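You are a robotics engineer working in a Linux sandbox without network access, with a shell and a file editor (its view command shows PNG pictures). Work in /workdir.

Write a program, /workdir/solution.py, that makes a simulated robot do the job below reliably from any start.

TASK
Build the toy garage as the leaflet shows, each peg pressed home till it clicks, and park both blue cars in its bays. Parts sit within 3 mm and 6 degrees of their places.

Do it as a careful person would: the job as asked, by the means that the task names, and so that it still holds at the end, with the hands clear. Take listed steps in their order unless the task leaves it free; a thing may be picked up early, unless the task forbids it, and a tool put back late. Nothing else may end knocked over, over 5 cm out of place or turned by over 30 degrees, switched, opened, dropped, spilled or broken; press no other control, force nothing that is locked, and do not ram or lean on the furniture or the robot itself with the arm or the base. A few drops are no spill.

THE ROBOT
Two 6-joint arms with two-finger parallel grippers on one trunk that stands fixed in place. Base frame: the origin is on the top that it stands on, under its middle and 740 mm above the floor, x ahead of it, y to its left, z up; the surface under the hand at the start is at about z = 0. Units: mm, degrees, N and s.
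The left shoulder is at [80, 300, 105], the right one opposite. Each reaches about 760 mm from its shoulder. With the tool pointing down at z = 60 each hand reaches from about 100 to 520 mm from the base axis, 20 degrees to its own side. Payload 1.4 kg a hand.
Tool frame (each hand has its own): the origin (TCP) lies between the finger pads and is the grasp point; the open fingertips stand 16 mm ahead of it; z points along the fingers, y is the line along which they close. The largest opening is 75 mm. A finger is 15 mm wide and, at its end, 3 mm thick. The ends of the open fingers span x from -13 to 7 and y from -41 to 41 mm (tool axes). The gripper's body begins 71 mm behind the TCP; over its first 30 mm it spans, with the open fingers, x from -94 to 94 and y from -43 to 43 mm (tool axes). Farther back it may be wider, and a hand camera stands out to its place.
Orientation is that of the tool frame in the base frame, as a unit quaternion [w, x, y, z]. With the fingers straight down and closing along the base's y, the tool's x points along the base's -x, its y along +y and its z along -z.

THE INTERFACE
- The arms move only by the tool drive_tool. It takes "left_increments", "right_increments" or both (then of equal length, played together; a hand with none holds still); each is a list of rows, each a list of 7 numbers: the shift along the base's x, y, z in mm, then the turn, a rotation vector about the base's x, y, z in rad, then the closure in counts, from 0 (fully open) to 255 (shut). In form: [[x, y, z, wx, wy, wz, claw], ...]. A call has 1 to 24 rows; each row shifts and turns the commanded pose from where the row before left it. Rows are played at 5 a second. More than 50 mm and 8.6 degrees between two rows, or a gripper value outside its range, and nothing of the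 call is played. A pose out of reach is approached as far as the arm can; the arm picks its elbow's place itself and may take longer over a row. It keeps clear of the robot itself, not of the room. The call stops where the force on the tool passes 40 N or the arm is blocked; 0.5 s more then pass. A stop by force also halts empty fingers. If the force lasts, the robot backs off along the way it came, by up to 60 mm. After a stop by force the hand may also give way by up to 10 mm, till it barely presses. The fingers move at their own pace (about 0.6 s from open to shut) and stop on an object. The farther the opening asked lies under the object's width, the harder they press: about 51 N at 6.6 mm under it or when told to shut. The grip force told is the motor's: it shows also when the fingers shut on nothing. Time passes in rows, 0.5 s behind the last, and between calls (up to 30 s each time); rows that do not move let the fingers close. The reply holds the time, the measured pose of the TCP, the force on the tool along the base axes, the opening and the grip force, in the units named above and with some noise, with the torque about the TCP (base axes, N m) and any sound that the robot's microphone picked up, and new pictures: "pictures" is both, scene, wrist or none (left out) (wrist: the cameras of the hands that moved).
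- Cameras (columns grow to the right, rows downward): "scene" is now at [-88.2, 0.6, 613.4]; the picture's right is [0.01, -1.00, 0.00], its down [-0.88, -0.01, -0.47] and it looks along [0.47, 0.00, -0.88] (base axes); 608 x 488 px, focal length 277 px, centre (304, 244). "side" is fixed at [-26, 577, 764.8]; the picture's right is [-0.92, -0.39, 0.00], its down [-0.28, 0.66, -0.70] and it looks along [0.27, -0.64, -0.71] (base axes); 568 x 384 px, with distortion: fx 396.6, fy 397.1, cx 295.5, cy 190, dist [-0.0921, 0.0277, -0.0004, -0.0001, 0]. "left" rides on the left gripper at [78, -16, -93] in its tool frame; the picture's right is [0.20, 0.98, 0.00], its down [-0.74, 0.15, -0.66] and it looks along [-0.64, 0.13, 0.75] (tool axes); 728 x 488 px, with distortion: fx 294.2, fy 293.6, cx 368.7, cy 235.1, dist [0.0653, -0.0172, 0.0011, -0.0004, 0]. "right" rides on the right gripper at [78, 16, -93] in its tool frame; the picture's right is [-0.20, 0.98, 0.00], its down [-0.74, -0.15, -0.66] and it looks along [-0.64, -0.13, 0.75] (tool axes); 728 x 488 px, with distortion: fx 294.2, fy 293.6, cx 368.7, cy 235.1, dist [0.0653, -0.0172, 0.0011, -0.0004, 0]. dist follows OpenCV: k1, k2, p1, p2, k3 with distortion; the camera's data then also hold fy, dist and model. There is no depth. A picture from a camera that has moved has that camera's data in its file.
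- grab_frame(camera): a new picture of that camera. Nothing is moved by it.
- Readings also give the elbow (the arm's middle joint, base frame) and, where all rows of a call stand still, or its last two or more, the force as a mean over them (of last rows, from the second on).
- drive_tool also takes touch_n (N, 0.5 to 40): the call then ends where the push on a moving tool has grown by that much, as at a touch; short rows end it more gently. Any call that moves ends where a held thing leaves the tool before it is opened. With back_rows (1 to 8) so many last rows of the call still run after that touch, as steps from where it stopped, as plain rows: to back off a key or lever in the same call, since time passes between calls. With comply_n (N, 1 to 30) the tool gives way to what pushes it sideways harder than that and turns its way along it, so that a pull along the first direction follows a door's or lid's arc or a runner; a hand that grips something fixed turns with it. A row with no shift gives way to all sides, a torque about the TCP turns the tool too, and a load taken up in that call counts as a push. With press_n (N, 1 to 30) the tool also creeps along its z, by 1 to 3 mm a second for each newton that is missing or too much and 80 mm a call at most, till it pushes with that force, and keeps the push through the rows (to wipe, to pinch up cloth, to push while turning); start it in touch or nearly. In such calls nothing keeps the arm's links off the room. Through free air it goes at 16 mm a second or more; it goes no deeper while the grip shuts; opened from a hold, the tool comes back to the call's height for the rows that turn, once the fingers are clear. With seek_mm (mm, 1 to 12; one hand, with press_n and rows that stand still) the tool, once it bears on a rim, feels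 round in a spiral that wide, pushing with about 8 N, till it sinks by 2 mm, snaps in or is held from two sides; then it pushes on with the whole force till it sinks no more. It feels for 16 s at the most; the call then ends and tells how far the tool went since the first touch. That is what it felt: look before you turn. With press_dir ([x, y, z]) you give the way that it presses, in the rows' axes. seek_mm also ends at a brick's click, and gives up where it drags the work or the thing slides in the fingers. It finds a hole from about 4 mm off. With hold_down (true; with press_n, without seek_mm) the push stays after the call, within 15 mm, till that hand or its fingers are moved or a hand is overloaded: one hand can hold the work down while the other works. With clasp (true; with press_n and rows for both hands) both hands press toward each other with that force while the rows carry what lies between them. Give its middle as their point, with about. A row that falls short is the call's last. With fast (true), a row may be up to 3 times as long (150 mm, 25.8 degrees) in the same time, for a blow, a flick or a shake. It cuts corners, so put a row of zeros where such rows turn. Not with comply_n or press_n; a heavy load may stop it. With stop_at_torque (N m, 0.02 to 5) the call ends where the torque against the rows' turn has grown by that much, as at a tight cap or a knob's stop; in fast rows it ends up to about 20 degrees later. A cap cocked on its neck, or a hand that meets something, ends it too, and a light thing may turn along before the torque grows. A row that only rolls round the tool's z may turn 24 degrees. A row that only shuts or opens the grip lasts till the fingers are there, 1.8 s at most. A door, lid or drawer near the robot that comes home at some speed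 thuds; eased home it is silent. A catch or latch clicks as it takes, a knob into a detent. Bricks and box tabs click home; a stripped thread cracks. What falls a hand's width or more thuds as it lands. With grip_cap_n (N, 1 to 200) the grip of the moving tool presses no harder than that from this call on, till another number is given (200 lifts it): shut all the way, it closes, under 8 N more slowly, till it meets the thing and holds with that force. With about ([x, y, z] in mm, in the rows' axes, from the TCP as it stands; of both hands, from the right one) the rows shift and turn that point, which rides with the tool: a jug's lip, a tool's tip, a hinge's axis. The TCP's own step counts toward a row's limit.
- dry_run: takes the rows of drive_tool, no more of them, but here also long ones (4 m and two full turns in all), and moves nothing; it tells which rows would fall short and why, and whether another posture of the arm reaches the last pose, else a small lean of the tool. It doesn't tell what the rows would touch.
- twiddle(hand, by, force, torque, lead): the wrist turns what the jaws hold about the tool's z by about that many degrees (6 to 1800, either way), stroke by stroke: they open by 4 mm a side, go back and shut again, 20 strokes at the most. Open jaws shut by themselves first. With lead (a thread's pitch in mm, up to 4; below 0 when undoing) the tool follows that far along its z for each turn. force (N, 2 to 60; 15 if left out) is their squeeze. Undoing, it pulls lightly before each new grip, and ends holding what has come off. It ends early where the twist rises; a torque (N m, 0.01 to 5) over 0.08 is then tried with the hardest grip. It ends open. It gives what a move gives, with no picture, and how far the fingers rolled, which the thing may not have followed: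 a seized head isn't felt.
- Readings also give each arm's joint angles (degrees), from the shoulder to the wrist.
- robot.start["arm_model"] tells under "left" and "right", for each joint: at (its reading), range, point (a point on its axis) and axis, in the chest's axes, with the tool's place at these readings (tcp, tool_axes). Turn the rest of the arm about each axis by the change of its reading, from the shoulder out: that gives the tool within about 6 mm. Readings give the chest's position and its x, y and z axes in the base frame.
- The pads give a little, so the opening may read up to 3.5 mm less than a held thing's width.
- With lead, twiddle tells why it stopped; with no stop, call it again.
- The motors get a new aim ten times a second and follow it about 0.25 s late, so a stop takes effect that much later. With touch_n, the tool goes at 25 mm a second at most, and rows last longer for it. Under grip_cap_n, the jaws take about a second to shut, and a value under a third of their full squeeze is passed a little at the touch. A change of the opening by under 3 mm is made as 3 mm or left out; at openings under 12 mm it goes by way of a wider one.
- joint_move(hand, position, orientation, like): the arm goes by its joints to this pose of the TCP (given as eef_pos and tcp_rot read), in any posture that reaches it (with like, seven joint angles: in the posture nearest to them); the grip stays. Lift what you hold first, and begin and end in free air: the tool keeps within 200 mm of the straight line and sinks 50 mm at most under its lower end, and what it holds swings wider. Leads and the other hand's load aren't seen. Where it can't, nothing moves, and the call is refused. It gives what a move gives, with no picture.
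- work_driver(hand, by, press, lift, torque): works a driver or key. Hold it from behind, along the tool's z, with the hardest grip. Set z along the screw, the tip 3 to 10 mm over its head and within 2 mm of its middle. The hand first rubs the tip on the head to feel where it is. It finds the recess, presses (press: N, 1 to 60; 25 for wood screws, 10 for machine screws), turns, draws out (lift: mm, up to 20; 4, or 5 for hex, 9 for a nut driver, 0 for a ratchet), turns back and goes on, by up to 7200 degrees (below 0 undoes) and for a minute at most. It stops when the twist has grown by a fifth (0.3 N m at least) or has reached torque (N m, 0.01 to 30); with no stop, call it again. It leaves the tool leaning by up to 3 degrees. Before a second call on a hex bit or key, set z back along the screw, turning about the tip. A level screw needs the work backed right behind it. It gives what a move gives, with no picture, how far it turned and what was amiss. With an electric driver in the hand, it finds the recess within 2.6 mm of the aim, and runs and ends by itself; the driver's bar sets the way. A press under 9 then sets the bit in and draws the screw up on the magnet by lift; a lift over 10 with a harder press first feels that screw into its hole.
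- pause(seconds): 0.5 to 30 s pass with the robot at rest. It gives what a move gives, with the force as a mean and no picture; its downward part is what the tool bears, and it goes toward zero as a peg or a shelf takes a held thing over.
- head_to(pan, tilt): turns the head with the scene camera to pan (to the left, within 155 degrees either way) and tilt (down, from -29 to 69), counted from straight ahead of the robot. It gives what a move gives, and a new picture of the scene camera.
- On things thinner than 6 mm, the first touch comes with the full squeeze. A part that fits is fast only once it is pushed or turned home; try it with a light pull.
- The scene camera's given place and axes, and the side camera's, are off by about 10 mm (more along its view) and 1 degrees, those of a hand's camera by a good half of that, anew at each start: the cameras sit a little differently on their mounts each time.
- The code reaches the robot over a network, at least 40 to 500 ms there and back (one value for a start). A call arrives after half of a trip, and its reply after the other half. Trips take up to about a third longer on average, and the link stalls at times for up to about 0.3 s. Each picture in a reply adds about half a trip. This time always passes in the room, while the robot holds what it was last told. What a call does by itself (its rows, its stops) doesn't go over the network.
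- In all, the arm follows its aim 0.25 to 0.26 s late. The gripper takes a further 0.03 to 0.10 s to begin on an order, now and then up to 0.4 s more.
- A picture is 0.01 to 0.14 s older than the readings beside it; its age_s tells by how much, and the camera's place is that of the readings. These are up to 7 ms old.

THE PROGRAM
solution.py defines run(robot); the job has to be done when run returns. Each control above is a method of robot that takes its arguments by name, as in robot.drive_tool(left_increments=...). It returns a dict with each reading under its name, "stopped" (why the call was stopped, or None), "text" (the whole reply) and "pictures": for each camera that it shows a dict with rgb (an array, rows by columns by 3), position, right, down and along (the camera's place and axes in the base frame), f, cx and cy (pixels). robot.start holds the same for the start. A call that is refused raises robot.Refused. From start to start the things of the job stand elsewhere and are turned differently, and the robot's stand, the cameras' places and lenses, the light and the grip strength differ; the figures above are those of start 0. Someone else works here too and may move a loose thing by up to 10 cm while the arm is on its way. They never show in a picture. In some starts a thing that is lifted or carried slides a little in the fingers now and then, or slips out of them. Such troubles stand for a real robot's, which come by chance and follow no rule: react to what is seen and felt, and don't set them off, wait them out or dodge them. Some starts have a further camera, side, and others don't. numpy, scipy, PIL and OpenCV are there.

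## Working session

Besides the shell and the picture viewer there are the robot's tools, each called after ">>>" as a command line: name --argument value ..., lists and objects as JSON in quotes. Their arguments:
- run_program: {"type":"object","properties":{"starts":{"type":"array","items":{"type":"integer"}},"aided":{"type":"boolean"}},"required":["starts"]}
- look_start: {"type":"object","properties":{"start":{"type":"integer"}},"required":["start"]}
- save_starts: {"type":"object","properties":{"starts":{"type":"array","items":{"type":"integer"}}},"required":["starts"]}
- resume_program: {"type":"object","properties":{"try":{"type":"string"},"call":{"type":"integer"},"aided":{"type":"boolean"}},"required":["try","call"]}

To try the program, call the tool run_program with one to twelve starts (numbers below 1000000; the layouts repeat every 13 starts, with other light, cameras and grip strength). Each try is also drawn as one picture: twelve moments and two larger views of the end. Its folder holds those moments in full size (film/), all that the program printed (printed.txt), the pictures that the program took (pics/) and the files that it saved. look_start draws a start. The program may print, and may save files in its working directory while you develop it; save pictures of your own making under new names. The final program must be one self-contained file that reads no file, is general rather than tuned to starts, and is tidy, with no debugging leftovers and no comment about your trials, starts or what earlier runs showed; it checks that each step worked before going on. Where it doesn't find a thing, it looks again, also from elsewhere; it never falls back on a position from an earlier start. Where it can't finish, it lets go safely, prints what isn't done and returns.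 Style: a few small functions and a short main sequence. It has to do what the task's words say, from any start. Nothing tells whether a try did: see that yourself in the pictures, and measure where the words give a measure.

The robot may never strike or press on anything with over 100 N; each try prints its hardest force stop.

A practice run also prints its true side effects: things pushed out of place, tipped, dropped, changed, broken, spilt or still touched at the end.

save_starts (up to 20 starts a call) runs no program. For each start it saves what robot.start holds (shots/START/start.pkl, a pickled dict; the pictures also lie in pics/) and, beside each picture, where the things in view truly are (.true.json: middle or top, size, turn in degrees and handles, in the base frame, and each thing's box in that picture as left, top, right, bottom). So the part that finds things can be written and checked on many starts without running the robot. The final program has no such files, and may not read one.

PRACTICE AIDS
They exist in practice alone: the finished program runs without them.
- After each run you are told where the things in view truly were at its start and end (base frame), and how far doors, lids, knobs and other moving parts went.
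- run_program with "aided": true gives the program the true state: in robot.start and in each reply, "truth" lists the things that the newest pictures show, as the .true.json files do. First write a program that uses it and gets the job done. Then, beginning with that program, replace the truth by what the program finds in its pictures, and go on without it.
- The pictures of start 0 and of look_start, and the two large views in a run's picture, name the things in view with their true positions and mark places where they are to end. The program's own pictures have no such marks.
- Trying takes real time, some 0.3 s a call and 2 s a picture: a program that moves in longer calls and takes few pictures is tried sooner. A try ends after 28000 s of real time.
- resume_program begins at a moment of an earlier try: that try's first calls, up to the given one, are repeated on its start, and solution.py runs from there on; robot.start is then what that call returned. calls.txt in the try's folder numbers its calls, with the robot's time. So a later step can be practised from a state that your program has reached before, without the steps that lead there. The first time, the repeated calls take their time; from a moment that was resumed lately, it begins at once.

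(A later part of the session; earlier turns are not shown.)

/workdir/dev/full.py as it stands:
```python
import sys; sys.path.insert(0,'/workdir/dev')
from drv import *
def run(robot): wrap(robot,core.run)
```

```bash
cd /workdir; cat src/i_skills.py
```

```text
# ---------------------------------------------------------------- handling parts

HELD = np.array([3, 0.5, 3, 0.7, 4, 0.7])
STILL_HELD = np.array([0.7, 0.4, 0.7, 0.5, 1, 0.5])
SEEN_HELD = np.array([3, 2, 3, 1, 3, 1])
RESTING = np.array([1, 1, 1, 0.7, 0.7, 1.5])
SLIDING = np.array([1.5, 1.5, 0.01, 0.01, 0.01, 1])
PARKED_CAR = np.array([3, 3, 0.5, 0.3, 0.3, 4])
ASTRAY = np.array([3, 3, 3, 0.6, 0.6, 0.6])


def agreement(found):
    """Above zero if the outlines were mostly found."""
    return sum((share - 0.45) * count for part, (share, count) in found.items() if part.shape not in TRAYS)


def bearings(bench, view, marks, rough=False):
    """Corrects the reckoning of the arm that took the view, and the marks' places, by the best of several fits.

    Returns the share found of each mark's outline, and the number of samples looked for.
    """
    shown = [part for part in marks if view.shows(apply(part.pose, part.shape.points[:60])).mean() > 0.1]
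    doubts = {part: FIXED if part.carrier else SLIDING if part.shape in (BASE, *TRAYS) else RESTING for part in shown}
    solid, places, fits = [part for part in shown if part.shape not in TRAYS] or shown, [part.place for part in shown], []

    def restore(slack, fitted=places):
        view.place(slack)
        for part, place in zip(shown, fitted):
            part.place = place

    def fit(slack, reaches, spread=None):
        restore(slack)
        if spread:
            align(view, solid, spread)
        found = adjust([view], doubts, bench.parts, reaches, slack=ASTRAY)
        close, sought = sum(Sighting(view, part, bench.parts, 2).closeness for part in solid)
        merit = (close - norm(view.slack / ASTRAY) ** 2 / 6) / (sought + 1)
        fits.append((merit, found, view.slack, [part.place for part in shown]))

    if not shown:
        return {}
    fit(np.zeros(6), (6, 4, 2.5, 2))
    fit(np.zeros(6), (20, 14, 9, 6, 4, 2.5, 2))
    if rough:
        fit(np.zeros(6), (12, 8, 5, 3, 2), [5, 5, 5, 1, 1, 1])
    for nearer in (-6, 6):
        fit(max(fits, key=first)[2] + np.r_[nearer * view.arm.camera[:3, Z], 0, 0, 0], (14, 9, 6, 4, 2.5, 2))
    _, found, slack, fitted = max(fits, key=first)
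    restore(slack, fitted)
    dbg_view(bench, view, found)  #dbg
    if agreement(found) > 0:
        view.arm.drift, places = view.tool @ inv(view.arm.pose) @ view.arm.drift, fitted
    restore(np.zeros(6), places)
    return found


def check_load(bench, arm, views=(), doubts=STILL_HELD):
    """Finds how the part sits in the hand, from the views or else from a new one of the hand's own camera."""
    load, views, spread = arm.load, views or [bench.look(arm)], HELD
    if any(view.arm is arm for view in views):
        slid = load.place @ arm.grasp
        load.place = twist(np.r_[slid[:3, 3], rotvec(slid)] * [1, 0, 1, 0, 1, 0]) @ inv(arm.grasp)
    else:
        doubts = spread = SEEN_HELD
    fit = arm.gap > 1.5 and track(views, load, doubts, spread, bench.parts)
    dbg_load(bench, arm, views, fit)  #dbg
    if fit < 0.4:
        raise Gone(load)


def opening(bench, arm, tool, gap):
    """How wide to open for a grasp: wider than needed, where there is room for it."""
    q, other = arm.solve(tool @ BACK_OFF, LEAN), bench.other(arm).lagging
    room = np.array([bench.clearance(arm, q, hand_balls(gap + 6 * k), 0, other=other).min() for k in range(6)])
    return min(75, gap + 6 * max(0, (np.minimum.accumulate(room) > min(room[0], 2.5) - 0.5).sum() - 3))


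def sight(bench, arm, part, marks, rough):
    """Makes sure where the part lies from the hand that is to take it."""
    view = bench.look(arm)
    found = bearings(bench, view, marks, rough)
    if part.carrier:
        if agreement(found) < 0 and found[part][1] > 25:
            track([view], part, SEEN_HELD, SEEN_HELD * [1, 1, 1, 1, 3, 1], bench.parts)
            raise Trouble(f'the {arm.name} hand does not see what it is to take')
    elif track([view], part, LOOSE / 2, LOOSE, bench.parts) < 0.5:
        raise Gone(part)
    for mark, (share, count) in found.items():
        if count > 80 and share < 0.2 and mark.shape in KIT and mark is not part and not bench.mishaps:
            raise Gone(mark.carrier or mark)


def take(bench, arm, part, grip, marks):
    """Brings the open hand round the part, looking twice on the way, and shuts it."""
    grasp, width, arm.leeway = grip
    arm.open(opening(bench, arm, part.pose @ grasp, arm.leeway))
    dbg('  open', arm.gap, arm.leeway)  #dbg
    bench.travel(arm, arm.solve(part.pose @ grasp @ BACK_OFF[3], LEAN), min(part.lowest, 4))
    for rough, ahead, allowed in ((True, BACK_OFF[1], 4), (False, EYE, 2.5)):
        sight(bench, arm, part, marks, rough)
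        if not rough:
            arm.settle(part.pose @ grasp @ BACK_OFF[1], (0, 0, 10), [2.5, 2.5, 4, 4, 4, 4], tries=2)
        arm.line(part.pose @ grasp @ ahead)
        dbg('  line', six(inv(part.pose @ grasp @ ahead) @ arm.pose), arm.force)  #dbg
        if norm(arm.force) > TOUCH and norm((inv(part.pose @ grasp @ ahead) @ arm.pose)[:3, 3]) > allowed + 1.5:
            arm.line(arm.pose @ BACK_OFF[2], must=False)
            raise Trouble(f'the {arm.name} hand has met something')
    arm.settle(part.pose @ grasp, (0, 0, 5), [1.5, 1.5, 1.5, 3, 3, 3])
    dbg('  at grasp', six(inv(part.pose @ grasp) @ arm.pose), arm.force)  #dbg
    arm.relax()
    place = inv(arm.pose) @ part.pose
    arm.shut(width + 8)
    dbg('  gap', arm.gap, width, arm.force)  #dbg
    if not max(1.5, 0.6 * width - 1) < arm.gap < width + (3.5 if part.carrier else 1):
        let_go(arm)
        raise Trouble(f'the {arm.name} hand has missed') if part.carrier else Gone(part)
    arm.load, arm.grasp, part.carrier, part.place = part, grasp, arm, place


def let_go(arm):
    """Opens the hand a little and draws it back."""
    arm.load = None
    arm.open(arm.leeway)
    arm.line(arm.pose @ BACK_OFF[3], must=False)


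def fetch(bench, shape, seat):
    """Picks up whichever loose part of that kind suits the seat best, but first one that lies on the garage."""
    loose = [part for part in bench.parts if part.shape is shape and not part.carrier]
    if not loose:
        raise Trouble(f'no {shape.name} is to be seen')
    part, arm, grip = choose_pick(bench, [part for part in loose if part.lowest > 10] or loose, bench.base.pose @ seat)
    dbg('pick', part.shape.name, part.centre, arm.name, grip[1:], (part.pose @ grip[0])[:3, 2])  #dbg
    bench.park(bench.other(arm))
    part.source = part.pose
    bench.tried.append((arm, part.pose @ grip[0]))
    marks = [mark for mark in bench.parts if norm(mark.centre - part.centre) < max(130, mark.shape.radius + 30)]
    take(bench, arm, part, grip, marks)
    arm.line(raised(arm.pose, 35), must=False)
    check_load(bench, arm, doubts=HELD / 2)
    return part


def hand_over(bench, part, grip, posture):
    giver, taker = part.carrier, bench.other(part.carrier)
    dbg('hand over', grip[1], posture)  #dbg
    bench.park(taker)
    bench.travel(giver, posture)
    check_load(bench, giver)
    take(bench, taker, part, grip, [part])
    let_go(giver)
    bench.park(giver)
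    check_load(bench, taker, doubts=HELD / 2)


def pass_on(bench, part, seat):
    """Passes the part from hand to hand till it is held so that it can be seated. Returns the seat, turned to suit."""
    for hand_overs in (3, 2, 1, 0):
        arm = part.carrier
        direct = seat_costs(bench, arm, part, bench.base.pose @ seat, inv(part.place)[None], np.array([arm.leeway]))[:, 0]
        dbg('  direct', arm.name, direct)  #dbg
        if direct.min() < HAND_OVER_COST + 1 or not hand_overs:
            break
        costs = costs_to_go(bench, part, bench.base.pose @ seat, hand_overs - 1)[int(arm is bench.arms[0])]
        costs += GRASPS[part.shape].meeting(inv(part.place), arm.leeway) * (1 + bench.rng.random(len(costs)) * bench.mishaps)
        cost, grip, posture = choose_hand_over(bench, part, costs)
        dbg('  via', costs.min(), cost)  #dbg
        if cost >= direct.min():
            break
        hand_over(bench, part, grip, posture)
    if not np.isfinite(direct.min()):
        raise Gone(part, 'cannot be seated as it is held')
    return seat @ part.shape.turns[direct.argmin()]


def set_aside(bench, arm):
    """Lays what the hand holds back where it came from or on a free spot near it, if need be as it hangs."""
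    part, count = arm.load, 2000
    hanging = shift(*-part.centre[:2], -part.lowest) @ part.pose
    kinds = bench.rng.integers(len(part.shape.rests) + 1, size=count)
    spots = bench.rng.uniform([130, bench.middle - 420, 4], [430, bench.middle + 420, 4], (count, 3))
    poses = shift(*spots.T) @ turn(Z, bench.rng.uniform(0, 360, count)) @ np.array([hanging, *part.shape.rests])[kinds]
    poses[0], kinds[0] = raised(part.source, 2), 1
    costs = norm(poses[:, :3, 3] - part.source[:3, 3]) / 100 + 20 * (kinds == 0)
    for other in bench.parts:
        if other is not part:
            room = np.minimum(other.shape.solids.distance(apply(inv(other.pose) @ poses, part.shape.points[:90])).min(1),
                              part.shape.solids.distance(apply(inv(poses) @ other.pose, other.shape.points[:40])).min(1))
            costs += 10 * np.maximum((1.5 if other.shape in TRAYS else 12) - room, 0)
    corners = apply(poses, part.shape.box)
    feet = np.min([norm(corners[..., :2] - a.foot[:2, 3]).min(1) - 100 for a in bench.arms], 0)
    costs += 10 * np.maximum(20 - np.minimum(feet, bench.room.distance(apply(poses, part.shape.points[:90])).min(1)), 0) * (
        np.arange(count) > 0)
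    tools = poses @ inv(part.place)
    costs += stop_costs(bench, arm, part, tools, np.full(count, arm.leeway), 2)[0]
    if not np.isfinite(costs.min()):
        raise Trouble(f'there is no room to lay the {part.shape.name} down')
    bench.park(bench.other(arm))
    bench.travel(arm, arm.solve(raised(tools[costs.argmin()], 35), LEAN))
    for height in range(20, -10, -4):
        if arm.force[Z] < 3:
            arm.line(raised(tools[costs.argmin()], height), must=False)
    arm.relax()
    part.attach(None)
    let_go(arm)


def push(arm, tool, point, forces):
    """Pushes ever harder, straight down, from that pose of the tool. Tells whether something has snapped home.

    Nothing is rehearsed here: a click may come between two calls, and a dry run reports no sound.
    """
    q = arm.solve(tool)
    try:
        for force in forces:
            if 'snap' not in arm.heard and norm(arm.force) < 31:
                arm.drive([q + arm.sag + strain(arm.frames(q), apply(tool, point), -force * UPRIGHT)], 2, rehearse=False)
                dbg('  press', force, apply(arm.pose, point) - apply(tool, point), arm.force)  #dbg
    except Trouble as stop:
        print(stop)
    arm.drive([q + arm.sag], rehearse=False)
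    return 'snap' in arm.heard


PEG_HEIGHT = {PUMP: 9, PILLAR: 10, DECK: 12, RAMP: 9, SIGN: 9, LAMP: 9, RAIL: 8, CAR: 2}
STAND_OFF = 3


class Seating:
    """Bringing a held part into its seat. bias: by how much the seat is taken to be off where it is seen."""

    def __init__(self, bench, part, seat):
        self.bench, self.part, self.seat, self.arm, self.bias = bench, part, seat, part.carrier, np.zeros(3)
        self.contact, self.lookers, self.presses = PEG_HEIGHT[part.shape], [self.arm], 0
        self.marks = [p for p in bench.parts if bench.base in (p, p.carrier) and (p.place[Z, 3] > 80) == (seat[Z, 3] > 85)]

    @property
    def home(self):
        """The tool's pose when the part is seated."""
        return shift(*self.bias) @ self.bench.base.pose @ self.seat @ inv(self.part.place)

    @property
    def point(self):
        """The socket, in the tool's frame."""
        return apply(self.part.place, self.part.shape.socket)

    @property
    def socket(self):
        return apply(self.arm.pose, self.point)

    @property
    def off(self):
        """How far the socket is from its place."""
        return self.socket - apply(self.home, self.point)

    def look(self, rough=False):
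        views = [self.bench.look(arm) for arm in self.lookers]
        views = [view for view in views if agreement(bearings(self.bench, view, self.marks, rough)) > 5]
        if not views:
            raise Gone(self.bench.base)
        check_load(self.bench, self.arm, views[-1:])
        if len(views) > 1:
            self.cross_check(*views)
        dbg('  off', self.off, rotvec(self.arm.pose @ inv(self.home)))  #dbg

    def cross_check(self, watching, own):
        """Puts the socket where the two views agree, each counting little along its own line of sight."""
        seen, others = Part(self.part.shape, self.part.pose), [part for part in self.bench.parts if part is not self.part]
        fit = track([watching], seen, ASTRAY, ASTRAY, others)
        if fit > 0.55:
            sights = unit(np.array([view.pose[:3, 3] for view in (watching, own)]) - self.socket)
            theirs, mine = np.eye(3) - 0.95 * sights[:, None] * sights[..., None]
            miss = apply(seen.pose, self.part.shape.socket) - self.socket
            self.arm.drift = shift(*np.linalg.solve(theirs + mine, theirs @ miss)) @ self.arm.drift
            dbg('      cross', round(fit, 2), miss, np.linalg.solve(theirs + mine, theirs @ miss))  #dbg
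        dbg_load(self.bench, self.arm, [watching], fit)  #dbg

    def call_watcher(self):
        """Has the other hand look on from another side; for the deck, which hides its seat, that hand alone looks."""
        bench, watcher, socket = self.bench, self.bench.other(self.arm), self.socket
        postures, costs = bench.outlooks(watcher, socket, 30, self.arm.lagging)
        if len(postures):
            watcher.open(75)
            lens, cameras = bench.look(watcher), watcher.frames(postures)[-1] @ watcher.camera
            around = bench.rng.permutation(np.concatenate([apply(mark.pose, mark.shape.points) for mark in self.marks]))
            around = around[norm(around - socket) < self.part.shape.radius + 70]
            points = np.r_[apply(self.part.pose, self.part.shape.points[:50]), around[:50]]
            framed = lens.free[lens.index(apply(inv(cameras), points))] > 160
            own = unit(apply(self.arm.pose, self.arm.camera[:3, 3]) - socket)
            costs += 3 * (unit(cameras[:, :3, 3] - socket) @ own) ** 2 + abs(postures - watcher.lagging).sum(1) / 400
            costs -= bench.clearance(watcher, postures, bench.laden(watcher), -50, other=self.arm.lagging) / 8
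            costs -= 12 * framed.mean(1)
            best = min(np.argsort(costs)[:120], key=lambda k: costs[k] - 12 * (
                framed[k] & bench.unhidden(self.arm, points, cameras[k, :3, 3])).mean())
            dbg('  watcher', len(postures), cameras[best, :3, 3] - socket, framed[best].mean(), bench.unhidden(self.arm, points, cameras[best, :3, 3]).mean())  #dbg
            bench.travel(watcher, postures[best], 30)
            self.lookers = [watcher] if self.part.shape is DECK else [watcher, self.arm]

    def approach(self):
        """Comes to stand just over the seat; the ramp comes from the side, to keep off the deck."""
        aside = shift(*self.bench.base.pose[:3, X] * 16 * (self.part.shape is RAMP))
        self.bench.travel(self.arm, self.arm.solve(aside @ raised(self.home, self.contact + 28), LEAN))
        if self.part.shape is DECK or self.bench.mishaps:
            self.call_watcher()
        self.look(rough=True)
        self.arm.line(raised(self.home, self.contact + STAND_OFF + 2.5))

    def lift(self):
        """Takes the part off whatever it touches."""
        self.arm.line(raised(self.arm.pose, max(self.contact + STAND_OFF + 2 - self.off[Z], 4)))

    def aim(self):
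        """Lines the socket up on the arc that the shoulder alone will take it. Returns its rise per degree."""
        if self.off[Z] < self.contact + 1 or self.arm.force[Z] > TOUCH:
            self.lift()
        arc = jacobian(self.arm.frames(self.arm.lagging), self.socket)[1]
        slant, lean = arc[:2] / arc[Z], min(2, 55 / self.part.shape.radius)
        goal = shift(*slant * (STAND_OFF + self.contact * (self.part.shape is CAR)), self.contact + STAND_OFF) @ self.home
        self.arm.settle(goal, self.point, [0.45, 0.45, 1.5, 1.3 * lean, 1.3 * lean, 0.8 * lean], slant, 4)
        dbg('  aimed', self.bias, self.off, rotvec(self.arm.pose @ inv(self.home)))  #dbg
        return arc[Z]

    def lower(self, height):
        """Aims, then brings the socket down toward that height by the shoulder."""
        arm, rise = self.arm, self.aim()
        strokes = np.linspace(0, (height - self.off[Z]) / rise, 5)[:, None]
        arm.drive(arm.q + arm.sag + SHOULDER * (arm.friction(arm.q) + strokes), 2)
        dbg('  pecked', self.off, arm.force)  #dbg

    def jiggle(self):
        """Rubs the part round on what it has landed on, and looks where that has left it."""
        arm = self.arm
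        circle = turn(Z, np.arange(0, 720, 45))[:, :3, X] * min(2.2, 1 + 0.3 * arm.force[Z])
        arm.drive([*[arm.aim + strain(arm.frames(arm.q), self.socket, force) for force in circle], arm.aim])
        dbg('  jiggled', self.off, arm.force)  #dbg
        if self.off[Z] > self.contact - 4:
            self.look()

    def press(self):
        """Pushes the part down its peg. Tells whether it is home: the deck, which has no catch, when it is low enough."""
        self.bias = self.bias + (self.off - np.clip(self.off, -0.7, 0.7)) * [1, 1, 0]
        self.arm.line(self.home)
        dbg('  down', self.off, self.arm.force)  #dbg
        if self.part.shape is DECK:
            push(self.arm, self.home, self.point, (6, 12))
            self.look()
            return (self.off + self.bias)[Z] < 4 and norm(rotvec(self.arm.pose @ inv(self.home))) < 2.5
        self.presses += 1
        return push(self.arm, self.home, self.point, (10, 17, 22, 27, 31, 35, 39)) or self.holds()

    def holds(self):
        """Tries a light pull. A part that the garage follows is fast, although no click was heard."""
        pressed = self.arm.lagging
        self.arm.line(raised(self.arm.pose, 8))
        self.look()
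        fast = self.off[Z] < 5
        if fast:
            self.arm.follow([pressed], 12)
        return fast

    def search(self, tries):
        """Tries where the peg most likely is, by what is seen and by where the part has landed so far."""
        sight = unit(apply(self.lookers[-1].pose, self.lookers[-1].camera[:3, 3]) - self.socket)
        pegs = self.bench.rng.normal(size=(2000, 4)) @ np.r_[0.6 * np.eye(3), [1.7 / len(self.lookers) * sight]]
        near, odds = abs(pegs[:, None, :2] - pegs[:300, :2]).max(2) < 0.9, np.ones(len(pegs))
        for k in range(tries):
            self.bias = np.average(pegs, 0, odds * near[:, (odds @ near).argmax()]) * (k > 0)
            self.look()
            self.lower(self.contact - 6)
            misses = [self.off + self.bias - pegs]
            if self.off[Z] > self.contact - 4:
                self.jiggle()
                misses.append(self.off + self.bias - pegs)
            if self.off[Z] < self.contact - 3 and self.press():
                return True
            odds *= np.where(abs(np.array(misses)[..., :2]).max(2).min(0) < 1, 0.25, 1)
            odds *= np.exp(-(misses[-1][:, Z] - self.contact) ** 2 / 2) + 0.05
            self.lift()
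            if self.presses > 1:
                raise Gone(self.part, 'goes down without a click')
        return False

    def press_home(self):
        self.approach()
        if self.lookers == [self.arm]:
            if self.search(2):
                return
            self.arm.line(raised(self.arm.pose, 6))
            self.call_watcher()
            self.look(rough=True)
        if not self.search(6):
            raise Gone(self.part, 'does not go home')

    def set_down(self):
        self.approach()
        self.look()
        self.lower(-2)
        self.arm.relax()


def check_car(bench, view, car, seat, allowed):
    """Counts the car as parked if it is seen to stand within so many millimetres of its bay's middle."""
    bearings(bench, view, [part for part in bench.parts if part.carrier is bench.base and part.shape is not CAR
                           and part.place[Z, 3] > 80], True)
    car.carrier, car.place = bench.base, seat
    fit = track([view], car, PARKED_CAR, PARKED_CAR, bench.parts)
    off = inv(seat) @ car.place
    dbg('  parked', fit, six(off))  #dbg
    if fit < 0.5 or norm(off[:2, 3]) > allowed or norm(rotvec(off)) > 4.5:
        car.attach(None)
        raise Gone(car) if fit < 0.5 else Trouble('a car stands askew')
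    car.place = seat


def mount(bench, shape, seat):
    """Brings one part of that kind into the seat."""
    part = next((arm.load for arm in bench.arms if arm.load), None) or fetch(bench, shape, seat)
    seat = pass_on(bench, part, seat)
    arm, seating = part.carrier, Seating(bench, part, seat)
    dbg('seat', arm.name, seating.home[:3, 2], six(inv(part.place)))  #dbg
    arm.heard = ''
    try:
        seating.set_down() if shape is CAR else seating.press_home()
    except Trouble:
        if 'snap' not in arm.heard:
            raise
    if shape is CAR:
        part.attach(None)
        let_go(arm)
        check_car(bench, bench.look(arm), part, seat, 1.8)
    else:
        part.carrier, part.place = bench.base, seat
        let_go(arm)


def refind_base(bench):
    """Looks for the base again, with all that is built on it."""
    base, views = bench.base, []
    top = max([90] + [part.centre[Z] + part.shape.size[Z] / 2 for part in bench.parts if part.carrier is base])
    for target in apply(base.pose, [(90, 0, 14), (0, 50, 14), (0, -50, 14), (-60, 0, 14)]):
        views += look_anywhere(bench, target, views, top)
    cue = next((part for part in bench.parts if part.shape is DECK and part.carrier is base), base)
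    local = inv(base.pose) @ cue.pose
    found = candidates(views, cue.shape, cue.centre - 220, cue.centre + 220, local[Z, 3])
    if not found or found[0][0] < 0.4:
        raise Trouble('the base is not to be seen')
    place = max(found[0][1].place @ turn(Z, [0, 180]), key=lambda pose: pose[:3, X] @ cue.pose[:3, X]) @ inv(local)
    base.place = raised(place, -place[Z, 3])
    adjust(views, {cue: FIXED, base: FLAT}, bench.parts, (12, 8, 5, 3, 2), slack=ASTRAY / 2)


def get_clear(bench, arm):
    """Draws a hand back that is close to something."""
    if bench.clearance(arm, arm.lagging[None], bench.laden(arm), other=bench.other(arm).lagging)[0] < 12:
        arm.line(raised(arm.pose, 25) if arm.load else arm.pose @ BACK_OFF[2], must=False)


def recover(bench, trouble):
    """Gets the hands free and the picture of the table right again."""
    gone = getattr(trouble, 'part', None)
    tangled = 'force' in str(trouble) and bench.mishaps > 1 and norm((bench.arms[0].pose - bench.arms[1].pose)[:3, 3]) < 60
    for arm in bench.arms:
        if arm.load:
            arm.drive(still=3)
            if arm.gap < 1.5 or tangled:
                gone, arm.load = arm.load, None
                gone.attach(None)
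        if not arm.load and arm.claw == 255:
            arm.open(arm.leeway)
    for arm in sorted(bench.arms, key=lambda arm: bool(arm.load)):
        get_clear(bench, arm)
        if arm.load and (arm.load is gone or bench.mishaps % 3 == 0):
            set_aside(bench, arm)
    if gone is bench.base:
        refind_base(bench)
    elif gone in bench.parts:
        bench.parts.remove(gone)
    if missing(bench):
        search(bench, [], (gone or bench.base).centre * [1, 1, 0])
    for arm in bench.arms:
        if bench.other(arm).load:
            bench.park(arm)
```

```bash
cd /workdir; cp dev/full.py solution.py; cat dev/drv.py | head -80; df -h /workdir | tail -1
```

```text
# development driver: logs, overlays, checkpoints
from dv import *
import traceback, copyreg, io
SHAPES={s.name:s for s in KINDS.values()}; SHAPES.update({f'tray{k}':s for k,s in enumerate(TRAYS)})
class P(pickle.Pickler):
    def persistent_id(s,o):
        if isinstance(o,Shape): return next(k for k,v in SHAPES.items() if v is o)
        if isinstance(o,(Spy,Replay,Fake)): return 'robot'
        if isinstance(o,np.ndarray) and o.dtype==np.uint8 and o.ndim==3: return 'rgb'
def dump(o,f): P(open(f,'wb')).dump(o)
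def undump(f,robot=None):
    o=undump_(f,robot); b=o[0] if isinstance(o,tuple) else o
    if isinstance(b,Bench): b.__dict__.setdefault("tried",[]); b.fence(max(440,*[p.centre[0]+20 for p in b.parts]))
    return o
def undump_(f,robot=None):
    class U(pickle.Unpickler):
        def persistent_load(s,k): return robot if k=='robot' else None if k=='rgb' else SHAPES[k]
    return U(open(f,'rb')).load()
PLAIN=None
def hooks(robot):
    def drive(arm,rows,opt,r):
        odd={k:v for k,v in r.items() if k not in robot.start and 'joints allow' not in k and 'mean force' not in k and k not in('truth',)}
        odd={k:v for k,v in odd.items() if not k.startswith('stop')}
        if odd or r['stopped']: print(f'    [{robot.n}] {arm.name} {str(r["stopped"] or "").replace("; the commanded pose is now the measured one","")} {odd}',flush=True)
    def view(bench,v,found):
        s=' '.join(f'{p.shape.name}:{a:.2f}/{n}' for p,(a,n) in found.items())
        print(f'    [{v.n}] look {v.arm.name} {np.array(v.slack)} {s}',flush=True)
        cv2.imwrite(f'v{v.n:04d}.jpg',draw(v,list(found)+[a.load for a in bench.arms if a.load])[:,:,::-1],[1,92])
    def load(bench,arm,views,fit):
        extra=''
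        if robot.truth:
            tb=[t for t in robot.truth if t['name']=='garage base']; c=[t for t in robot.truth if KINDS.get(t['name']) is arm.load.shape]
            if tb and c:
                mine=arm.load.pose; t=min(c,key=lambda t:norm(apply(mine,arm.load.shape.centre)-t['centre']))
                extra=f" truth-mine {apply(inv(truth_part(tb[0]).pose),t['centre'])-apply(inv(bench.base.pose)@mine,arm.load.shape.centre)} tilt {t['tilt']}/{np.degrees(np.arccos(mine[2,2])):.0f}"
        print(f'    [{robot.n}] load {arm.name} {fit:.2f} slid {six(arm.load.place@arm.grasp)}{extra}',flush=True)
        for v in views: cv2.imwrite(f'h{v.n:04d}.jpg',draw(v,[arm.load])[:,:,::-1],[1,92])
    core.dbg_load=load
    init=View.__init__
    def init2(s,*a,**k): init(s,*a,**k); s.n=robot.n
    View.__init__=init2
    def mark(bench,name):
        dump(bench,f'cp{robot.n:04d}.pkl'); print(f'== checkpoint {robot.n} {name} cpu {time.process_time():.0f} clock {robot.last.get("clock")}',flush=True)
    def state(bench,arm): dump((bench,arm.name,None,None),f's{robot.n:04d}.pkl')
    core.dbg_drive,core.dbg_view,core.dbg_mark,core.dbg_state=drive,view,mark,state
def wrap(robot,body,n0=0):
    sys.stdout=open('out.txt','w'); robot=Spy(robot,False); robot.n=n0; hooks(robot)
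    try: body(robot)
    except Exception: print(traceback.format_exc())
    print('cpu',time.process_time(),robot.n)
    pickle.dump(robot.log,open('log.pkl','wb')); sys.stdout.flush()
def rest_of_job(bench):
    bench.patience=40; build(bench); withdraw(bench)
import re
def pic_of(d,n,cam):
    "the picture of call n"
    fs=sorted((f for f in glob.glob(f'{d}/pics/*.png') if not os.path.basename(f).startswith('000_')),key=lambda f:int(os.path.basename(f).split('_')[0])); log=pickle.load(open(f'{d}/log.pkl','rb'))
    k=sum(1 for name,a,r in log[1:n] if a.get('pictures') or name in('grab_frame','head_to')); assert fs[k].endswith(cam+'.png'),fs[k]
    return np.ascontiguousarray(cv2.imread(fs[k])[:,:,::-1])
def load_log(d):
    "the Spy log with the pictures put back"
    log=pickle.load(open(f'{d}/log.pkl','rb')); fs=sorted((f for f in glob.glob(f'{d}/pics/*.png') if not os.path.basename(f).startswith('000_')),key=lambda f:int(os.path.basename(f).split('_')[0])); k=0
    for i,(n,a,r) in enumerate(log):
        if i and r.get('pictures'):
            (cam,p),=r['pictures'].items(); f=fs[k]; k+=1; assert f.endswith(cam+'.png'),(f,cam); r['pictures']=Lazy(cam,p,f)
    return log
class Lazy:
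    def __init__(s,cam,base,f): s.cam,s.base,s.f=cam,base,f
    def get(s,k): return s[k] if k==s.cam else None
    def __getitem__(s,k): return dict(s.base,rgb=np.ascontiguousarray(cv2.imread(s.f)[:,:,::-1]))
def crop(v,parts,focus,k=4,half=(75,75),raw=False):
    u=v.pixel(apply(v.sees(focus),focus.shape.centre)); x0=int(np.clip(u[0]-half[0],0,728-2*half[0])); y0=int(np.clip(u[1]-half[1],0,488-2*half[1]))
    im=draw(v,[] if raw else parts,k,not raw); return im[y0*k:(y0+2*half[1])*k,x0*k:(x0+2*half[0])*k]
def replay(d,cp,body,onview,n0=None):
    "re-runs body(bench) from a checkpoint on the logged replies"
    log=load_log(d); n=int(cp); r=Replay(log); r.k=n-(n0 or 0); bench=undump(f'{d}/cp{n:04d}.pkl',r)
    core.dbg=lambda *a:None; core.dbg_view=lambda b,a,v,f:onview(r.k+(n0 or 0),b,a,v,f)
    try: body(bench)
    except (AssertionError,IndexError,Trouble) as e: print('replay ended',repr(e))
    return bench
/dev/vda        252G   12G   70G  15% /
```

>>> run_program --starts '[102,100,106,90,91,92,94,95,96,97]' --aided true

```text
start 102: the program ran to its end; ended at 2300 s after 1400 calls; force stops 0; side effects: none; picture: runs/037_start102/film.png
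truly, at the start (base frame, mm): garage base middle [265.0, -189.0, 12.0], turned 82.0 degrees; parking deck middle [400.0, 90.0, 25.0], turned -90.0 degrees; mini coupe middle [240.0, -450.0, 17.0], turned -90.0 degrees; mini coupe middle [46.0, -577.0, 13.0], turned -137.0 degrees; fuel pump middle [260.0, -362.0, 8.0], turned 91.0 degrees; fuel pump middle [362.0, -535.0, 12.0], turned 145.0 degrees; pillar middle [465.0, -418.0, 45.0], turned -90.0 degrees; pillar middle [465.0, -476.0, 45.0], turned -90.0 degrees; pillar middle [465.0, -534.0, 45.0], turned -90.0 degrees; pillar middle [465.0, -592.0, 45.0], turned -90.0 degrees; garage ramp middle [243.0, 96.0, 28.0], turned -89.0 degrees; lamp post middle [400.0, -418.0, 38.0], turned -90.0 degrees; lamp post middle [400.0, -476.0, 38.0], turned -90.0 degrees; parking sign middle [330.0, -592.0, 36.0], turned -90.0 degrees; railing middle [360.0, -440.0, 9.0], turned 100.0 degrees; railing middle [127.0, -459.0, 5.0], turned -47.0 degrees
truly, at the end (base frame, mm): garage base middle [264.0, -189.0, 12.0], turned 82.0 degrees; parking deck middle [256.0, -249.0, 95.0], turned 81.0 degrees; mini coupe middle [223.0, -243.0, 103.0], turned 80.0 degrees; mini coupe middle [289.0, -255.0, 103.0], turned 82.0 degrees; fuel pump middle [252.0, -273.0, 37.0], turned 82.0 degrees; fuel pump middle [259.0, -225.0, 37.0], turned 81.0 degrees; pillar middle [314.0, -319.0, 55.0], turned -99.0 degrees; pillar middle [332.0, -198.0, 55.0], turned 81.0 degrees; pillar middle [197.0, -179.0, 55.0], turned -98.0 degrees; pillar middle [180.0, -300.0, 55.0], turned 82.0 degrees; garage ramp middle [275.0, -113.0, 55.0], turned 82.0 degrees; lamp post middle [287.0, -316.0, 124.0], turned -98.0 degrees; lamp post middle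 [206.0, -304.0, 124.0], turned -98.0 degrees; parking sign middle [246.0, -310.0, 122.0], turned -98.0 degrees; railing middle [327.0, -260.0, 102.0], turned -99.0 degrees; railing middle [184.0, -238.0, 102.0], turned 81.0 degrees

start 100: the program ran to its end; ended at 1712 s after 1323 calls; force stops 0; side effects: none; picture: runs/037_start100/film.png
truly, at the start (base frame, mm): garage base middle [220.0, -85.0, 12.0], turned -166.0 degrees; parking deck middle [372.0, 169.0, 25.0], turned -93.0 degrees; mini coupe middle [234.0, -312.0, 17.0], turned -151.0 degrees; mini coupe middle [240.0, -455.0, 17.0], turned -90.0 degrees; fuel pump middle [400.0, -434.0, 27.0], turned -90.0 degrees; fuel pump middle [383.0, -481.0, 12.0], turned 35.0 degrees; pillar middle [465.0, -318.0, 45.0], turned -90.0 degrees; pillar middle [465.0, -376.0, 45.0], turned -90.0 degrees; pillar middle [465.0, -434.0, 45.0], turned -90.0 degrees; pillar middle [465.0, -492.0, 45.0], turned -90.0 degrees; garage ramp middle [227.0, 176.0, 45.0], turned -93.0 degrees; lamp post middle [400.0, -318.0, 38.0], turned -90.0 degrees; lamp post middle [400.0, -376.0, 38.0], turned -90.0 degrees; parking sign middle [330.0, -492.0, 36.0], turned -90.0 degrees; railing middle [320.0, -429.0, 9.0], turned -123.0 degrees; railing middle [126.0, -441.0, 5.0], turned 49.0 degrees
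truly, at the end (base frame, mm): garage base middle [219.0, -82.0, 12.0], turned -165.0 degrees; parking deck middle [278.0, -66.0, 95.0], turned -165.0 degrees; mini coupe middle [286.0, -99.0, 103.0], turned -165.0 degrees; mini coupe middle [269.0, -35.0, 103.0], turned -166.0 degrees; fuel pump middle [301.0, -60.0, 37.0], turned 14.0 degrees; fuel pump middle [255.0, -73.0, 37.0], turned -165.0 degrees; pillar middle [354.0, -117.0, 55.0], turned 105.0 degrees; pillar middle [202.0, -16.0, 55.0], turned 14.0 degrees; pillar middle [320.0, 15.0, 55.0], turned 15.0 degrees; pillar middle [236.0, -148.0, 55.0], turned 105.0 degrees; garage ramp middle [145.0, -101.0, 55.0], turned -165.0 degrees; lamp post middle [327.0, -10.0, 124.0], turned -75.0 degrees; lamp post middle [349.0, -90.0, 124.0], turned 105.0 degrees; parking sign middle [338.0, -50.0, 122.0], turned 16.0 degrees; railing middle [297.0, -136.0, 102.0], turned 15.0 degrees; railing middle [259.0, 3.0, 102.0], turned -164.0 degrees

start 106: the program ran to its end; ended at 2295 s after 1435 calls; force stops 0; side effects: none; picture: runs/037_start106/film.png
truly, at the start (base frame, mm): garage base middle [393.0, 190.0, 12.0], turned -98.0 degrees; parking deck middle [400.0, 490.0, 25.0], turned -90.0 degrees; mini coupe middle [240.0, -50.0, 17.0], turned -90.0 degrees; mini coupe middle [263.0, -195.0, 17.0], turned -32.0 degrees; fuel pump middle [385.0, -121.0, 12.0], turned -178.0 degrees; fuel pump middle [412.0, -214.0, 13.0], turned 94.0 degrees; pillar middle [465.0, -18.0, 45.0], turned -90.0 degrees; pillar middle [465.0, -76.0, 45.0], turned -90.0 degrees; pillar middle [465.0, -134.0, 45.0], turned -90.0 degrees; pillar middle [465.0, -192.0, 45.0], turned -90.0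 degrees; garage ramp middle [252.0, 516.0, 28.0], turned -77.0 degrees; lamp post middle [400.0, -18.0, 38.0], turned -90.0 degrees; lamp post middle [400.0, -76.0, 38.0], turned -90.0 degrees; parking sign middle [330.0, -192.0, 36.0], turned -90.0 degrees; railing middle [202.0, 40.0, 5.0], turned -1.0 degrees; railing middle [220.0, -126.0, 9.0], turned 100.0 degrees
truly, at the end (base frame, mm): garage base middle [394.0, 192.0, 12.0], turned -98.0 degrees; parking deck middle [403.0, 252.0, 95.0], turned -99.0 degrees; mini coupe middle [436.0, 246.0, 103.0], turned -99.0 degrees; mini coupe middle [371.0, 258.0, 103.0], turned -98.0 degrees; fuel pump middle [406.0, 276.0, 37.0], turned 82.0 degrees; fuel pump middle [399.0, 228.0, 37.0], turned 82.0 degrees; pillar middle [478.0, 303.0, 55.0], turned -8.0 degrees; pillar middle [461.0, 182.0, 55.0], turned -8.0 degrees; pillar middle [344.0, 322.0, 55.0], turned -9.0 degrees; pillar middle [326.0, 202.0, 55.0], turned -8.0 degrees; garage ramp middle [383.0, 116.0, 55.0], turned -98.0 degrees; lamp post middle [453.0, 308.0, 124.0], turned -9.0 degrees; lamp post middle [372.0, 320.0, 124.0], turned -9.0 degrees; parking sign middle [412.0, 314.0, 122.0], turned 82.0 degrees; railing middle [474.0, 242.0, 102.0], turned 81.0 degrees; railing middle [332.0, 263.0, 102.0], turned -98.0 degrees

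start 90: the program ran to its end; ended at 1400 s after 1154 calls; force stops 0; side effects: none; picture: runs/037_start90/film.png
truly, at the start (base frame, mm): garage base middle [308.0, -191.0, 12.0], turned -149.0 degrees; parking deck middle [400.0, 90.0, 25.0], turned -90.0 degrees; mini coupe middle [240.0, -450.0, 17.0], turned -90.0 degrees; mini coupe middle [70.0, -558.0, 13.0], turned 90.0 degrees; fuel pump middle [414.0, -522.0, 12.0], turned 8.0 degrees; fuel pump middle [351.0, -556.0, 12.0], turned 98.0 degrees; pillar middle [465.0, -418.0, 45.0], turned -90.0 degrees; pillar middle [465.0, -476.0, 45.0], turned -90.0 degrees; pillar middle [465.0, -534.0, 45.0], turned -90.0 degrees; pillar middle [465.0, -592.0, 45.0], turned -90.0 degrees; garage ramp middle [255.0, 89.0, 45.0], turned -90.0 degrees; lamp post middle [400.0, -418.0, 38.0], turned -90.0 degrees; lamp post middle [400.0, -476.0, 38.0], turned -90.0 degrees; parking sign middle [330.0, -592.0, 36.0], turned -90.0 degrees; railing middle [342.0, -470.0, 16.0], turned -90.0 degrees; railing middle [227.0, -518.0, 9.0], turned -70.0 degrees
truly, at the end (base frame, mm): garage base middle [307.0, -192.0, 12.0], turned -149.0 degrees; parking deck middle [358.0, -160.0, 95.0], turned -149.0 degrees; mini coupe middle [341.0, -131.0, 103.0], turned -149.0 degrees; mini coupe middle [375.0, -189.0, 103.0], turned -149.0 degrees; fuel pump middle [338.0, -173.0, 37.0], turned -149.0 degrees; fuel pump middle [380.0, -148.0, 37.0], turned -149.0 degrees; pillar middle [342.0, -250.0, 55.0], turned -149.0 degrees; pillar middle [446.0, -187.0, 55.0], turned 121.0 degrees; pillar middle [376.0, -70.0, 55.0], turned -149.0 degrees; pillar middle [272.0, -134.0, 55.0], turned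 31.0 degrees; garage ramp middle [241.0, -231.0, 55.0], turned -149.0 degrees; lamp post middle [432.0, -163.0, 124.0], turned -149.0 degrees; lamp post middle [390.0, -93.0, 124.0], turned -149.0 degrees; parking sign middle [411.0, -128.0, 122.0], turned 31.0 degrees; railing middle [395.0, -221.0, 102.0], turned 31.0 degrees; railing middle [321.0, -98.0, 102.0], turned -149.0 degrees

start 91: the program ran to its end; ended at 1303 s after 971 calls; force stops 0; side effects: none; picture: runs/037_start91/film.png
truly, at the start (base frame, mm): garage base middle [253.0, -2.0, 12.0], turned 46.0 degrees; parking deck middle [399.0, 291.0, 25.0], turned -90.0 degrees; mini coupe middle [240.0, -250.0, 17.0], turned -90.0 degrees; mini coupe middle [242.0, -386.0, 17.0], turned -132.0 degrees; fuel pump middle [361.0, -336.0, 12.0], turned -78.0 degrees; fuel pump middle [400.0, -392.0, 27.0], turned -90.0 degrees; pillar middle [465.0, -218.0, 45.0], turned -90.0 degrees; pillar middle [465.0, -276.0, 45.0], turned -90.0 degrees; pillar middle [465.0, -334.0, 45.0], turned -90.0 degrees; pillar middle [465.0, -392.0, 45.0], turned -90.0 degrees; garage ramp middle [254.0, 289.0, 45.0], turned -90.0 degrees; lamp post middle [400.0, -218.0, 38.0], turned -90.0 degrees; lamp post middle [400.0, -276.0, 38.0], turned -90.0 degrees; parking sign middle [330.0, -392.0, 36.0], turned -90.0 degrees; railing middle [328.0, -234.0, 9.0], turned 103.0 degrees; railing middle [294.0, -270.0, 16.0], turned -90.0 degrees
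truly, at the end (base frame, mm): garage base middle [253.0, -3.0, 12.0], turned 46.0 degrees; parking deck middle [210.0, -46.0, 95.0], turned 45.0 degrees; mini coupe middle [234.0, -70.0, 103.0], turned 45.0 degrees; mini coupe middle [186.0, -22.0, 103.0], turned 46.0 degrees; fuel pump middle [194.0, -64.0, 37.0], turned 45.0 degrees; fuel pump middle [227.0, -29.0, 37.0], turned -134.0 degrees; pillar middle [204.0, 45.0, 55.0], turned -45.0 degrees; pillar middle [119.0, -43.0, 55.0], turned -45.0 degrees; pillar middle [302.0, -50.0, 55.0], turned -134.0 degrees; pillar middle [216.0, -138.0, 55.0], turned -45.0 degrees; garage ramp middle [306.0, 52.0, 55.0], turned 46.0 degrees; lamp post middle [196.0, -119.0, 124.0], turned -45.0 degrees; lamp post middle [137.0, -62.0, 124.0], turned 45.0 degrees; parking sign middle [166.0, -90.0, 122.0], turned 45.0 degrees; railing middle [159.0, 4.0, 102.0], turned 45.0 degrees; railing middle [261.0, -97.0, 102.0], turned -134.0 degrees

start 92: the program ran to its end; ended at 1811 s after 1468 calls; force stops 0; side effects: none; picture: runs/037_start92/film.png
truly, at the start (base frame, mm): garage base middle [321.0, 208.0, 12.0], turned -162.0 degrees; parking deck middle [386.0, 450.0, 25.0], turned -177.0 degrees; mini coupe middle [240.0, -50.0, 17.0], turned -90.0 degrees; mini coupe middle [142.0, -171.0, 13.0], turned 89.0 degrees; fuel pump middle [389.0, -128.0, 12.0], turned 115.0 degrees; fuel pump middle [380.0, 33.0, 11.0], turned -90.0 degrees; pillar middle [465.0, -18.0, 45.0], turned -90.0 degrees; pillar middle [465.0, -76.0, 45.0], turned -90.0 degrees; pillar middle [465.0, -134.0, 45.0], turned -90.0 degrees; pillar middle [465.0, -192.0, 45.0], turned -90.0 degrees; garage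 ramp middle [255.0, 489.0, 45.0], turned -90.0 degrees; lamp post middle [400.0, -18.0, 38.0], turned -90.0 degrees; lamp post middle [400.0, -76.0, 38.0], turned -90.0 degrees; parking sign middle [330.0, -192.0, 36.0], turned -90.0 degrees; railing middle [325.0, -41.0, 9.0], turned 12.0 degrees; railing middle [251.0, -164.0, 9.0], turned 155.0 degrees
truly, at the end (base frame, mm): garage base middle [321.0, 205.0, 12.0], turned -163.0 degrees; parking deck middle [379.0, 223.0, 95.0], turned -163.0 degrees; mini coupe middle [369.0, 255.0, 103.0], turned -163.0 degrees; mini coupe middle [388.0, 190.0, 103.0], turned -164.0 degrees; fuel pump middle [402.0, 231.0, 37.0], turned 18.0 degrees; fuel pump middle [356.0, 216.0, 37.0], turned 17.0 degrees; pillar middle [458.0, 177.0, 55.0], turned -163.0 degrees; pillar middle [417.0, 307.0, 55.0], turned -163.0 degrees; pillar middle [342.0, 140.0, 55.0], turned -73.0 degrees; pillar middle [301.0, 270.0, 55.0], turned -73.0 degrees; garage ramp middle [248.0, 182.0, 55.0], turned -162.0 degrees; lamp post middle [450.0, 202.0, 124.0], turned -73.0 degrees; lamp post middle [426.0, 281.0, 124.0], turned -163.0 degrees; parking sign middle [438.0, 241.0, 122.0], turned 18.0 degrees; railing middle [400.0, 154.0, 102.0], turned -163.0 degrees; railing middle [358.0, 292.0, 102.0], turned 18.0 degrees

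start 94: the program ran to its end; ended at 2190 s after 1686 calls; force stops 0; side effects: none; picture: runs/037_start94/film.png
truly, at the start (base frame, mm): garage base middle [322.0, 212.0, 12.0], turned -16.0 degrees; parking deck middle [378.0, 489.0, 25.0], turned -90.0 degrees; mini coupe middle [221.0, -19.0, 17.0], turned -102.0 degrees; mini coupe middle [240.0, -155.0, 17.0], turned -90.0 degrees; fuel pump middle [391.0, -142.0, 12.0], turned -166.0 degrees; fuel pump middle [400.0, -192.0, 27.0], turned -90.0 degrees; pillar middle [465.0, -18.0, 45.0], turned -90.0 degrees; pillar middle [465.0, -76.0, 45.0], turned -90.0 degrees; pillar middle [465.0, -134.0, 45.0], turned -90.0 degrees; pillar middle [465.0, -192.0, 45.0], turned -90.0 degrees; garage ramp middle [233.0, 489.0, 45.0], turned -90.0 degrees; lamp post middle [400.0, -18.0, 38.0], turned -90.0 degrees; lamp post middle [400.0, -76.0, 38.0], turned -90.0 degrees; parking sign middle [330.0, -192.0, 36.0], turned -90.0 degrees; railing middle [330.0, -12.0, 9.0], turned 162.0 degrees; railing middle [295.0, -129.0, 9.0], turned 93.0 degrees
truly, at the end (base frame, mm): garage base middle [322.0, 213.0, 12.0], turned -16.0 degrees; parking deck middle [263.0, 231.0, 95.0], turned -17.0 degrees; mini coupe middle [254.0, 199.0, 103.0], turned -18.0 degrees; mini coupe middle [273.0, 264.0, 103.0], turned -18.0 degrees; fuel pump middle [286.0, 224.0, 37.0], turned 164.0 degrees; fuel pump middle [240.0, 237.0, 37.0], turned 163.0 degrees; pillar middle [341.0, 279.0, 55.0], turned -16.0 degrees; pillar middle [302.0, 148.0, 55.0], turned -107.0 degrees; pillar middle [185.0, 183.0, 55.0], turned -106.0 degrees; pillar middle [224.0, 313.0, 55.0], turned -106.0 degrees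; garage ramp middle [395.0, 192.0, 55.0], turned -16.0 degrees; lamp post middle [216.0, 288.0, 124.0], turned 73.0 degrees; lamp post middle [192.0, 210.0, 124.0], turned -108.0 degrees; parking sign middle [204.0, 249.0, 122.0], turned -17.0 degrees; railing middle [243.0, 162.0, 102.0], turned 164.0 degrees; railing middle [284.0, 300.0, 102.0], turned 164.0 degrees

start 95: the program ran to its end; ended at 1767 s after 1469 calls; force stops 0; side effects: none; picture: runs/037_start95/film.png
truly, at the start (base frame, mm): garage base middle [302.0, 201.0, 12.0], turned -90.0 degrees; parking deck middle [379.0, 479.0, 25.0], turned -90.0 degrees; mini coupe middle [240.0, -50.0, 17.0], turned -90.0 degrees; mini coupe middle [287.0, -126.0, 17.0], turned -93.0 degrees; fuel pump middle [363.0, -5.0, 12.0], turned 68.0 degrees; fuel pump middle [369.0, -116.0, 12.0], turned 88.0 degrees; pillar middle [465.0, -18.0, 45.0], turned -90.0 degrees; pillar middle [465.0, -76.0, 45.0], turned -90.0 degrees; pillar middle [465.0, -134.0, 45.0], turned -90.0 degrees; pillar middle [465.0, -192.0, 45.0], turned -90.0 degrees; garage ramp middle [234.0, 479.0, 45.0], turned -90.0 degrees; lamp post middle [400.0, -18.0, 38.0], turned -90.0 degrees; lamp post middle [400.0, -76.0, 38.0], turned -90.0 degrees; parking sign middle [330.0, -192.0, 36.0], turned -90.0 degrees; railing middle [335.0, -96.0, 9.0], turned 85.0 degrees; railing middle [66.0, -144.0, 5.0], turned 70.0 degrees
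truly, at the end (base frame, mm): garage base middle [301.0, 201.0, 12.0], turned -89.0 degrees; parking deck middle [301.0, 263.0, 95.0], turned -90.0 degrees; mini coupe middle [335.0, 262.0, 103.0], turned -90.0 degrees; mini coupe middle [267.0, 264.0, 103.0], turned -90.0 degrees; fuel pump middle [300.0, 286.0, 37.0], turned -89.0 degrees; fuel pump middle [301.0, 238.0, 37.0], turned -89.0 degrees; pillar middle [368.0, 324.0, 55.0], turned 0.0 degrees; pillar middle [369.0, 202.0, 55.0], turned -89.0 degrees; pillar middle [233.0, 200.0, 55.0], turned -89.0 degrees; pillar middle [232.0, 322.0, 55.0], turned 0.0 degrees; garage ramp middle [302.0, 125.0, 55.0], turned -89.0 degrees; lamp post middle [259.0, 324.0, 124.0], turned 0.0 degrees; lamp post middle [341.0, 325.0, 124.0], turned 0.0 degrees; parking sign middle [300.0, 325.0, 122.0], turned -90.0 degrees; railing middle [373.0, 263.0, 102.0], turned 90.0 degrees; railing middle [229.0, 262.0, 102.0], turned 90.0 degrees

start 96: the program ran to its end; ended at 1933 s after 1486 calls; force stops 0; side effects: none; picture: runs/037_start96/film.png
truly, at the start (base frame, mm): garage base middle [311.0, 198.0, 12.0], turned -176.0 degrees; parking deck middle [384.0, 490.0, 25.0], turned 83.0 degrees; mini coupe middle [240.0, -50.0, 17.0], turned -90.0 degrees; mini coupe middle [246.0, -187.0, 17.0], turned 11.0 degrees; fuel pump middle [277.0, 41.0, 8.0], turned -106.0 degrees; fuel pump middle [315.0, -155.0, 12.0], turned -86.0 degrees; pillar middle [465.0, -18.0, 45.0], turned -90.0 degrees; pillar middle [465.0, -76.0, 45.0], turned -90.0 degrees; pillar middle [465.0, -134.0, 45.0], turned -90.0 degrees; pillar middle [465.0, -192.0, 45.0], turned -90.0 degrees; garage ramp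 middle [228.0, 510.0, 45.0], turned -85.0 degrees; lamp post middle [400.0, -18.0, 38.0], turned -90.0 degrees; lamp post middle [400.0, -76.0, 38.0], turned -90.0 degrees; parking sign middle [330.0, -192.0, 36.0], turned -90.0 degrees; railing middle [342.0, -70.0, 16.0], turned -90.0 degrees; railing middle [294.0, -70.0, 16.0], turned -90.0 degrees
truly, at the end (base frame, mm): garage base middle [314.0, 177.0, 12.0], turned -176.0 degrees; parking deck middle [374.0, 181.0, 95.0], turned -176.0 degrees; mini coupe middle [376.0, 146.0, 103.0], turned -177.0 degrees; mini coupe middle [371.0, 214.0, 103.0], turned -176.0 degrees; fuel pump middle [351.0, 179.0, 37.0], turned -176.0 degrees; fuel pump middle [399.0, 183.0, 37.0], turned 4.0 degrees; pillar middle [440.0, 117.0, 55.0], turned -176.0 degrees; pillar middle [431.0, 253.0, 55.0], turned -176.0 degrees; pillar middle [309.0, 245.0, 55.0], turned -86.0 degrees; pillar middle [319.0, 109.0, 55.0], turned -86.0 degrees; garage ramp middle [238.0, 171.0, 55.0], turned -176.0 degrees; lamp post middle [439.0, 144.0, 124.0], turned -176.0 degrees; lamp post middle [433.0, 226.0, 124.0], turned -176.0 degrees; parking sign middle [436.0, 185.0, 122.0], turned -176.0 degrees; railing middle [369.0, 253.0, 102.0], turned 4.0 degrees; railing middle [379.0, 109.0, 102.0], turned 4.0 degrees

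start 97: the program ran to its end; ended at 1731 s after 1224 calls; force stops 0; side effects: none; picture: runs/037_start97/film.png
truly, at the start (base frame, mm): garage base middle [297.0, 262.0, 12.0], turned -95.0 degrees; parking deck middle [354.0, 547.0, 25.0], turned -7.0 degrees; mini coupe middle [190.0, 0.0, 17.0], turned -90.0 degrees; mini coupe middle [0.0, -114.0, 13.0], turned 8.0 degrees; fuel pump middle [266.0, 52.0, 12.0], turned -81.0 degrees; fuel pump middle [350.0, -142.0, 27.0], turned -90.0 degrees; pillar middle [415.0, 32.0, 45.0], turned -90.0 degrees; pillar middle [415.0, -26.0, 45.0], turned -90.0 degrees; pillar middle [415.0, -84.0, 45.0], turned -90.0 degrees; pillar middle [415.0, -142.0, 45.0], turned -90.0 degrees; garage ramp middle [198.0, 586.0, 28.0], turned -87.0 degrees; lamp post middle [350.0, 32.0, 38.0], turned -90.0 degrees; lamp post middle [350.0, -26.0, 38.0], turned -90.0 degrees; parking sign middle [280.0, -142.0, 36.0], turned -90.0 degrees; railing middle [367.0, 101.0, 5.0], turned 14.0 degrees; railing middle [202.0, -107.0, 9.0], turned 114.0 degrees
truly, at the end (base frame, mm): garage base middle [296.0, 262.0, 12.0], turned -95.0 degrees; parking deck middle [302.0, 322.0, 95.0], turned -95.0 degrees; mini coupe middle [336.0, 319.0, 103.0], turned -93.0 degrees; mini coupe middle [268.0, 325.0, 103.0], turned -95.0 degrees; fuel pump middle [300.0, 299.0, 37.0], turned 86.0 degrees; fuel pump middle [304.0, 347.0, 37.0], turned 85.0 degrees; pillar middle [375.0, 378.0, 55.0], turned 85.0 degrees; pillar middle [364.0, 256.0, 55.0], turned 85.0 degrees; pillar middle [239.0, 390.0, 55.0], turned 84.0 degrees; pillar middle [229.0, 268.0, 55.0], turned 85.0 degrees; garage ramp middle [290.0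, 186.0, 55.0], turned -95.0 degrees; lamp post middle [348.0, 381.0, 124.0], turned -95.0 degrees; lamp post middle [266.0, 388.0, 124.0], turned -4.0 degrees; parking sign middle [307.0, 384.0, 122.0], turned 85.0 degrees; railing middle [230.0, 328.0, 102.0], turned -95.0 degrees; railing middle [374.0, 316.0, 102.0], turned 86.0 degrees
```

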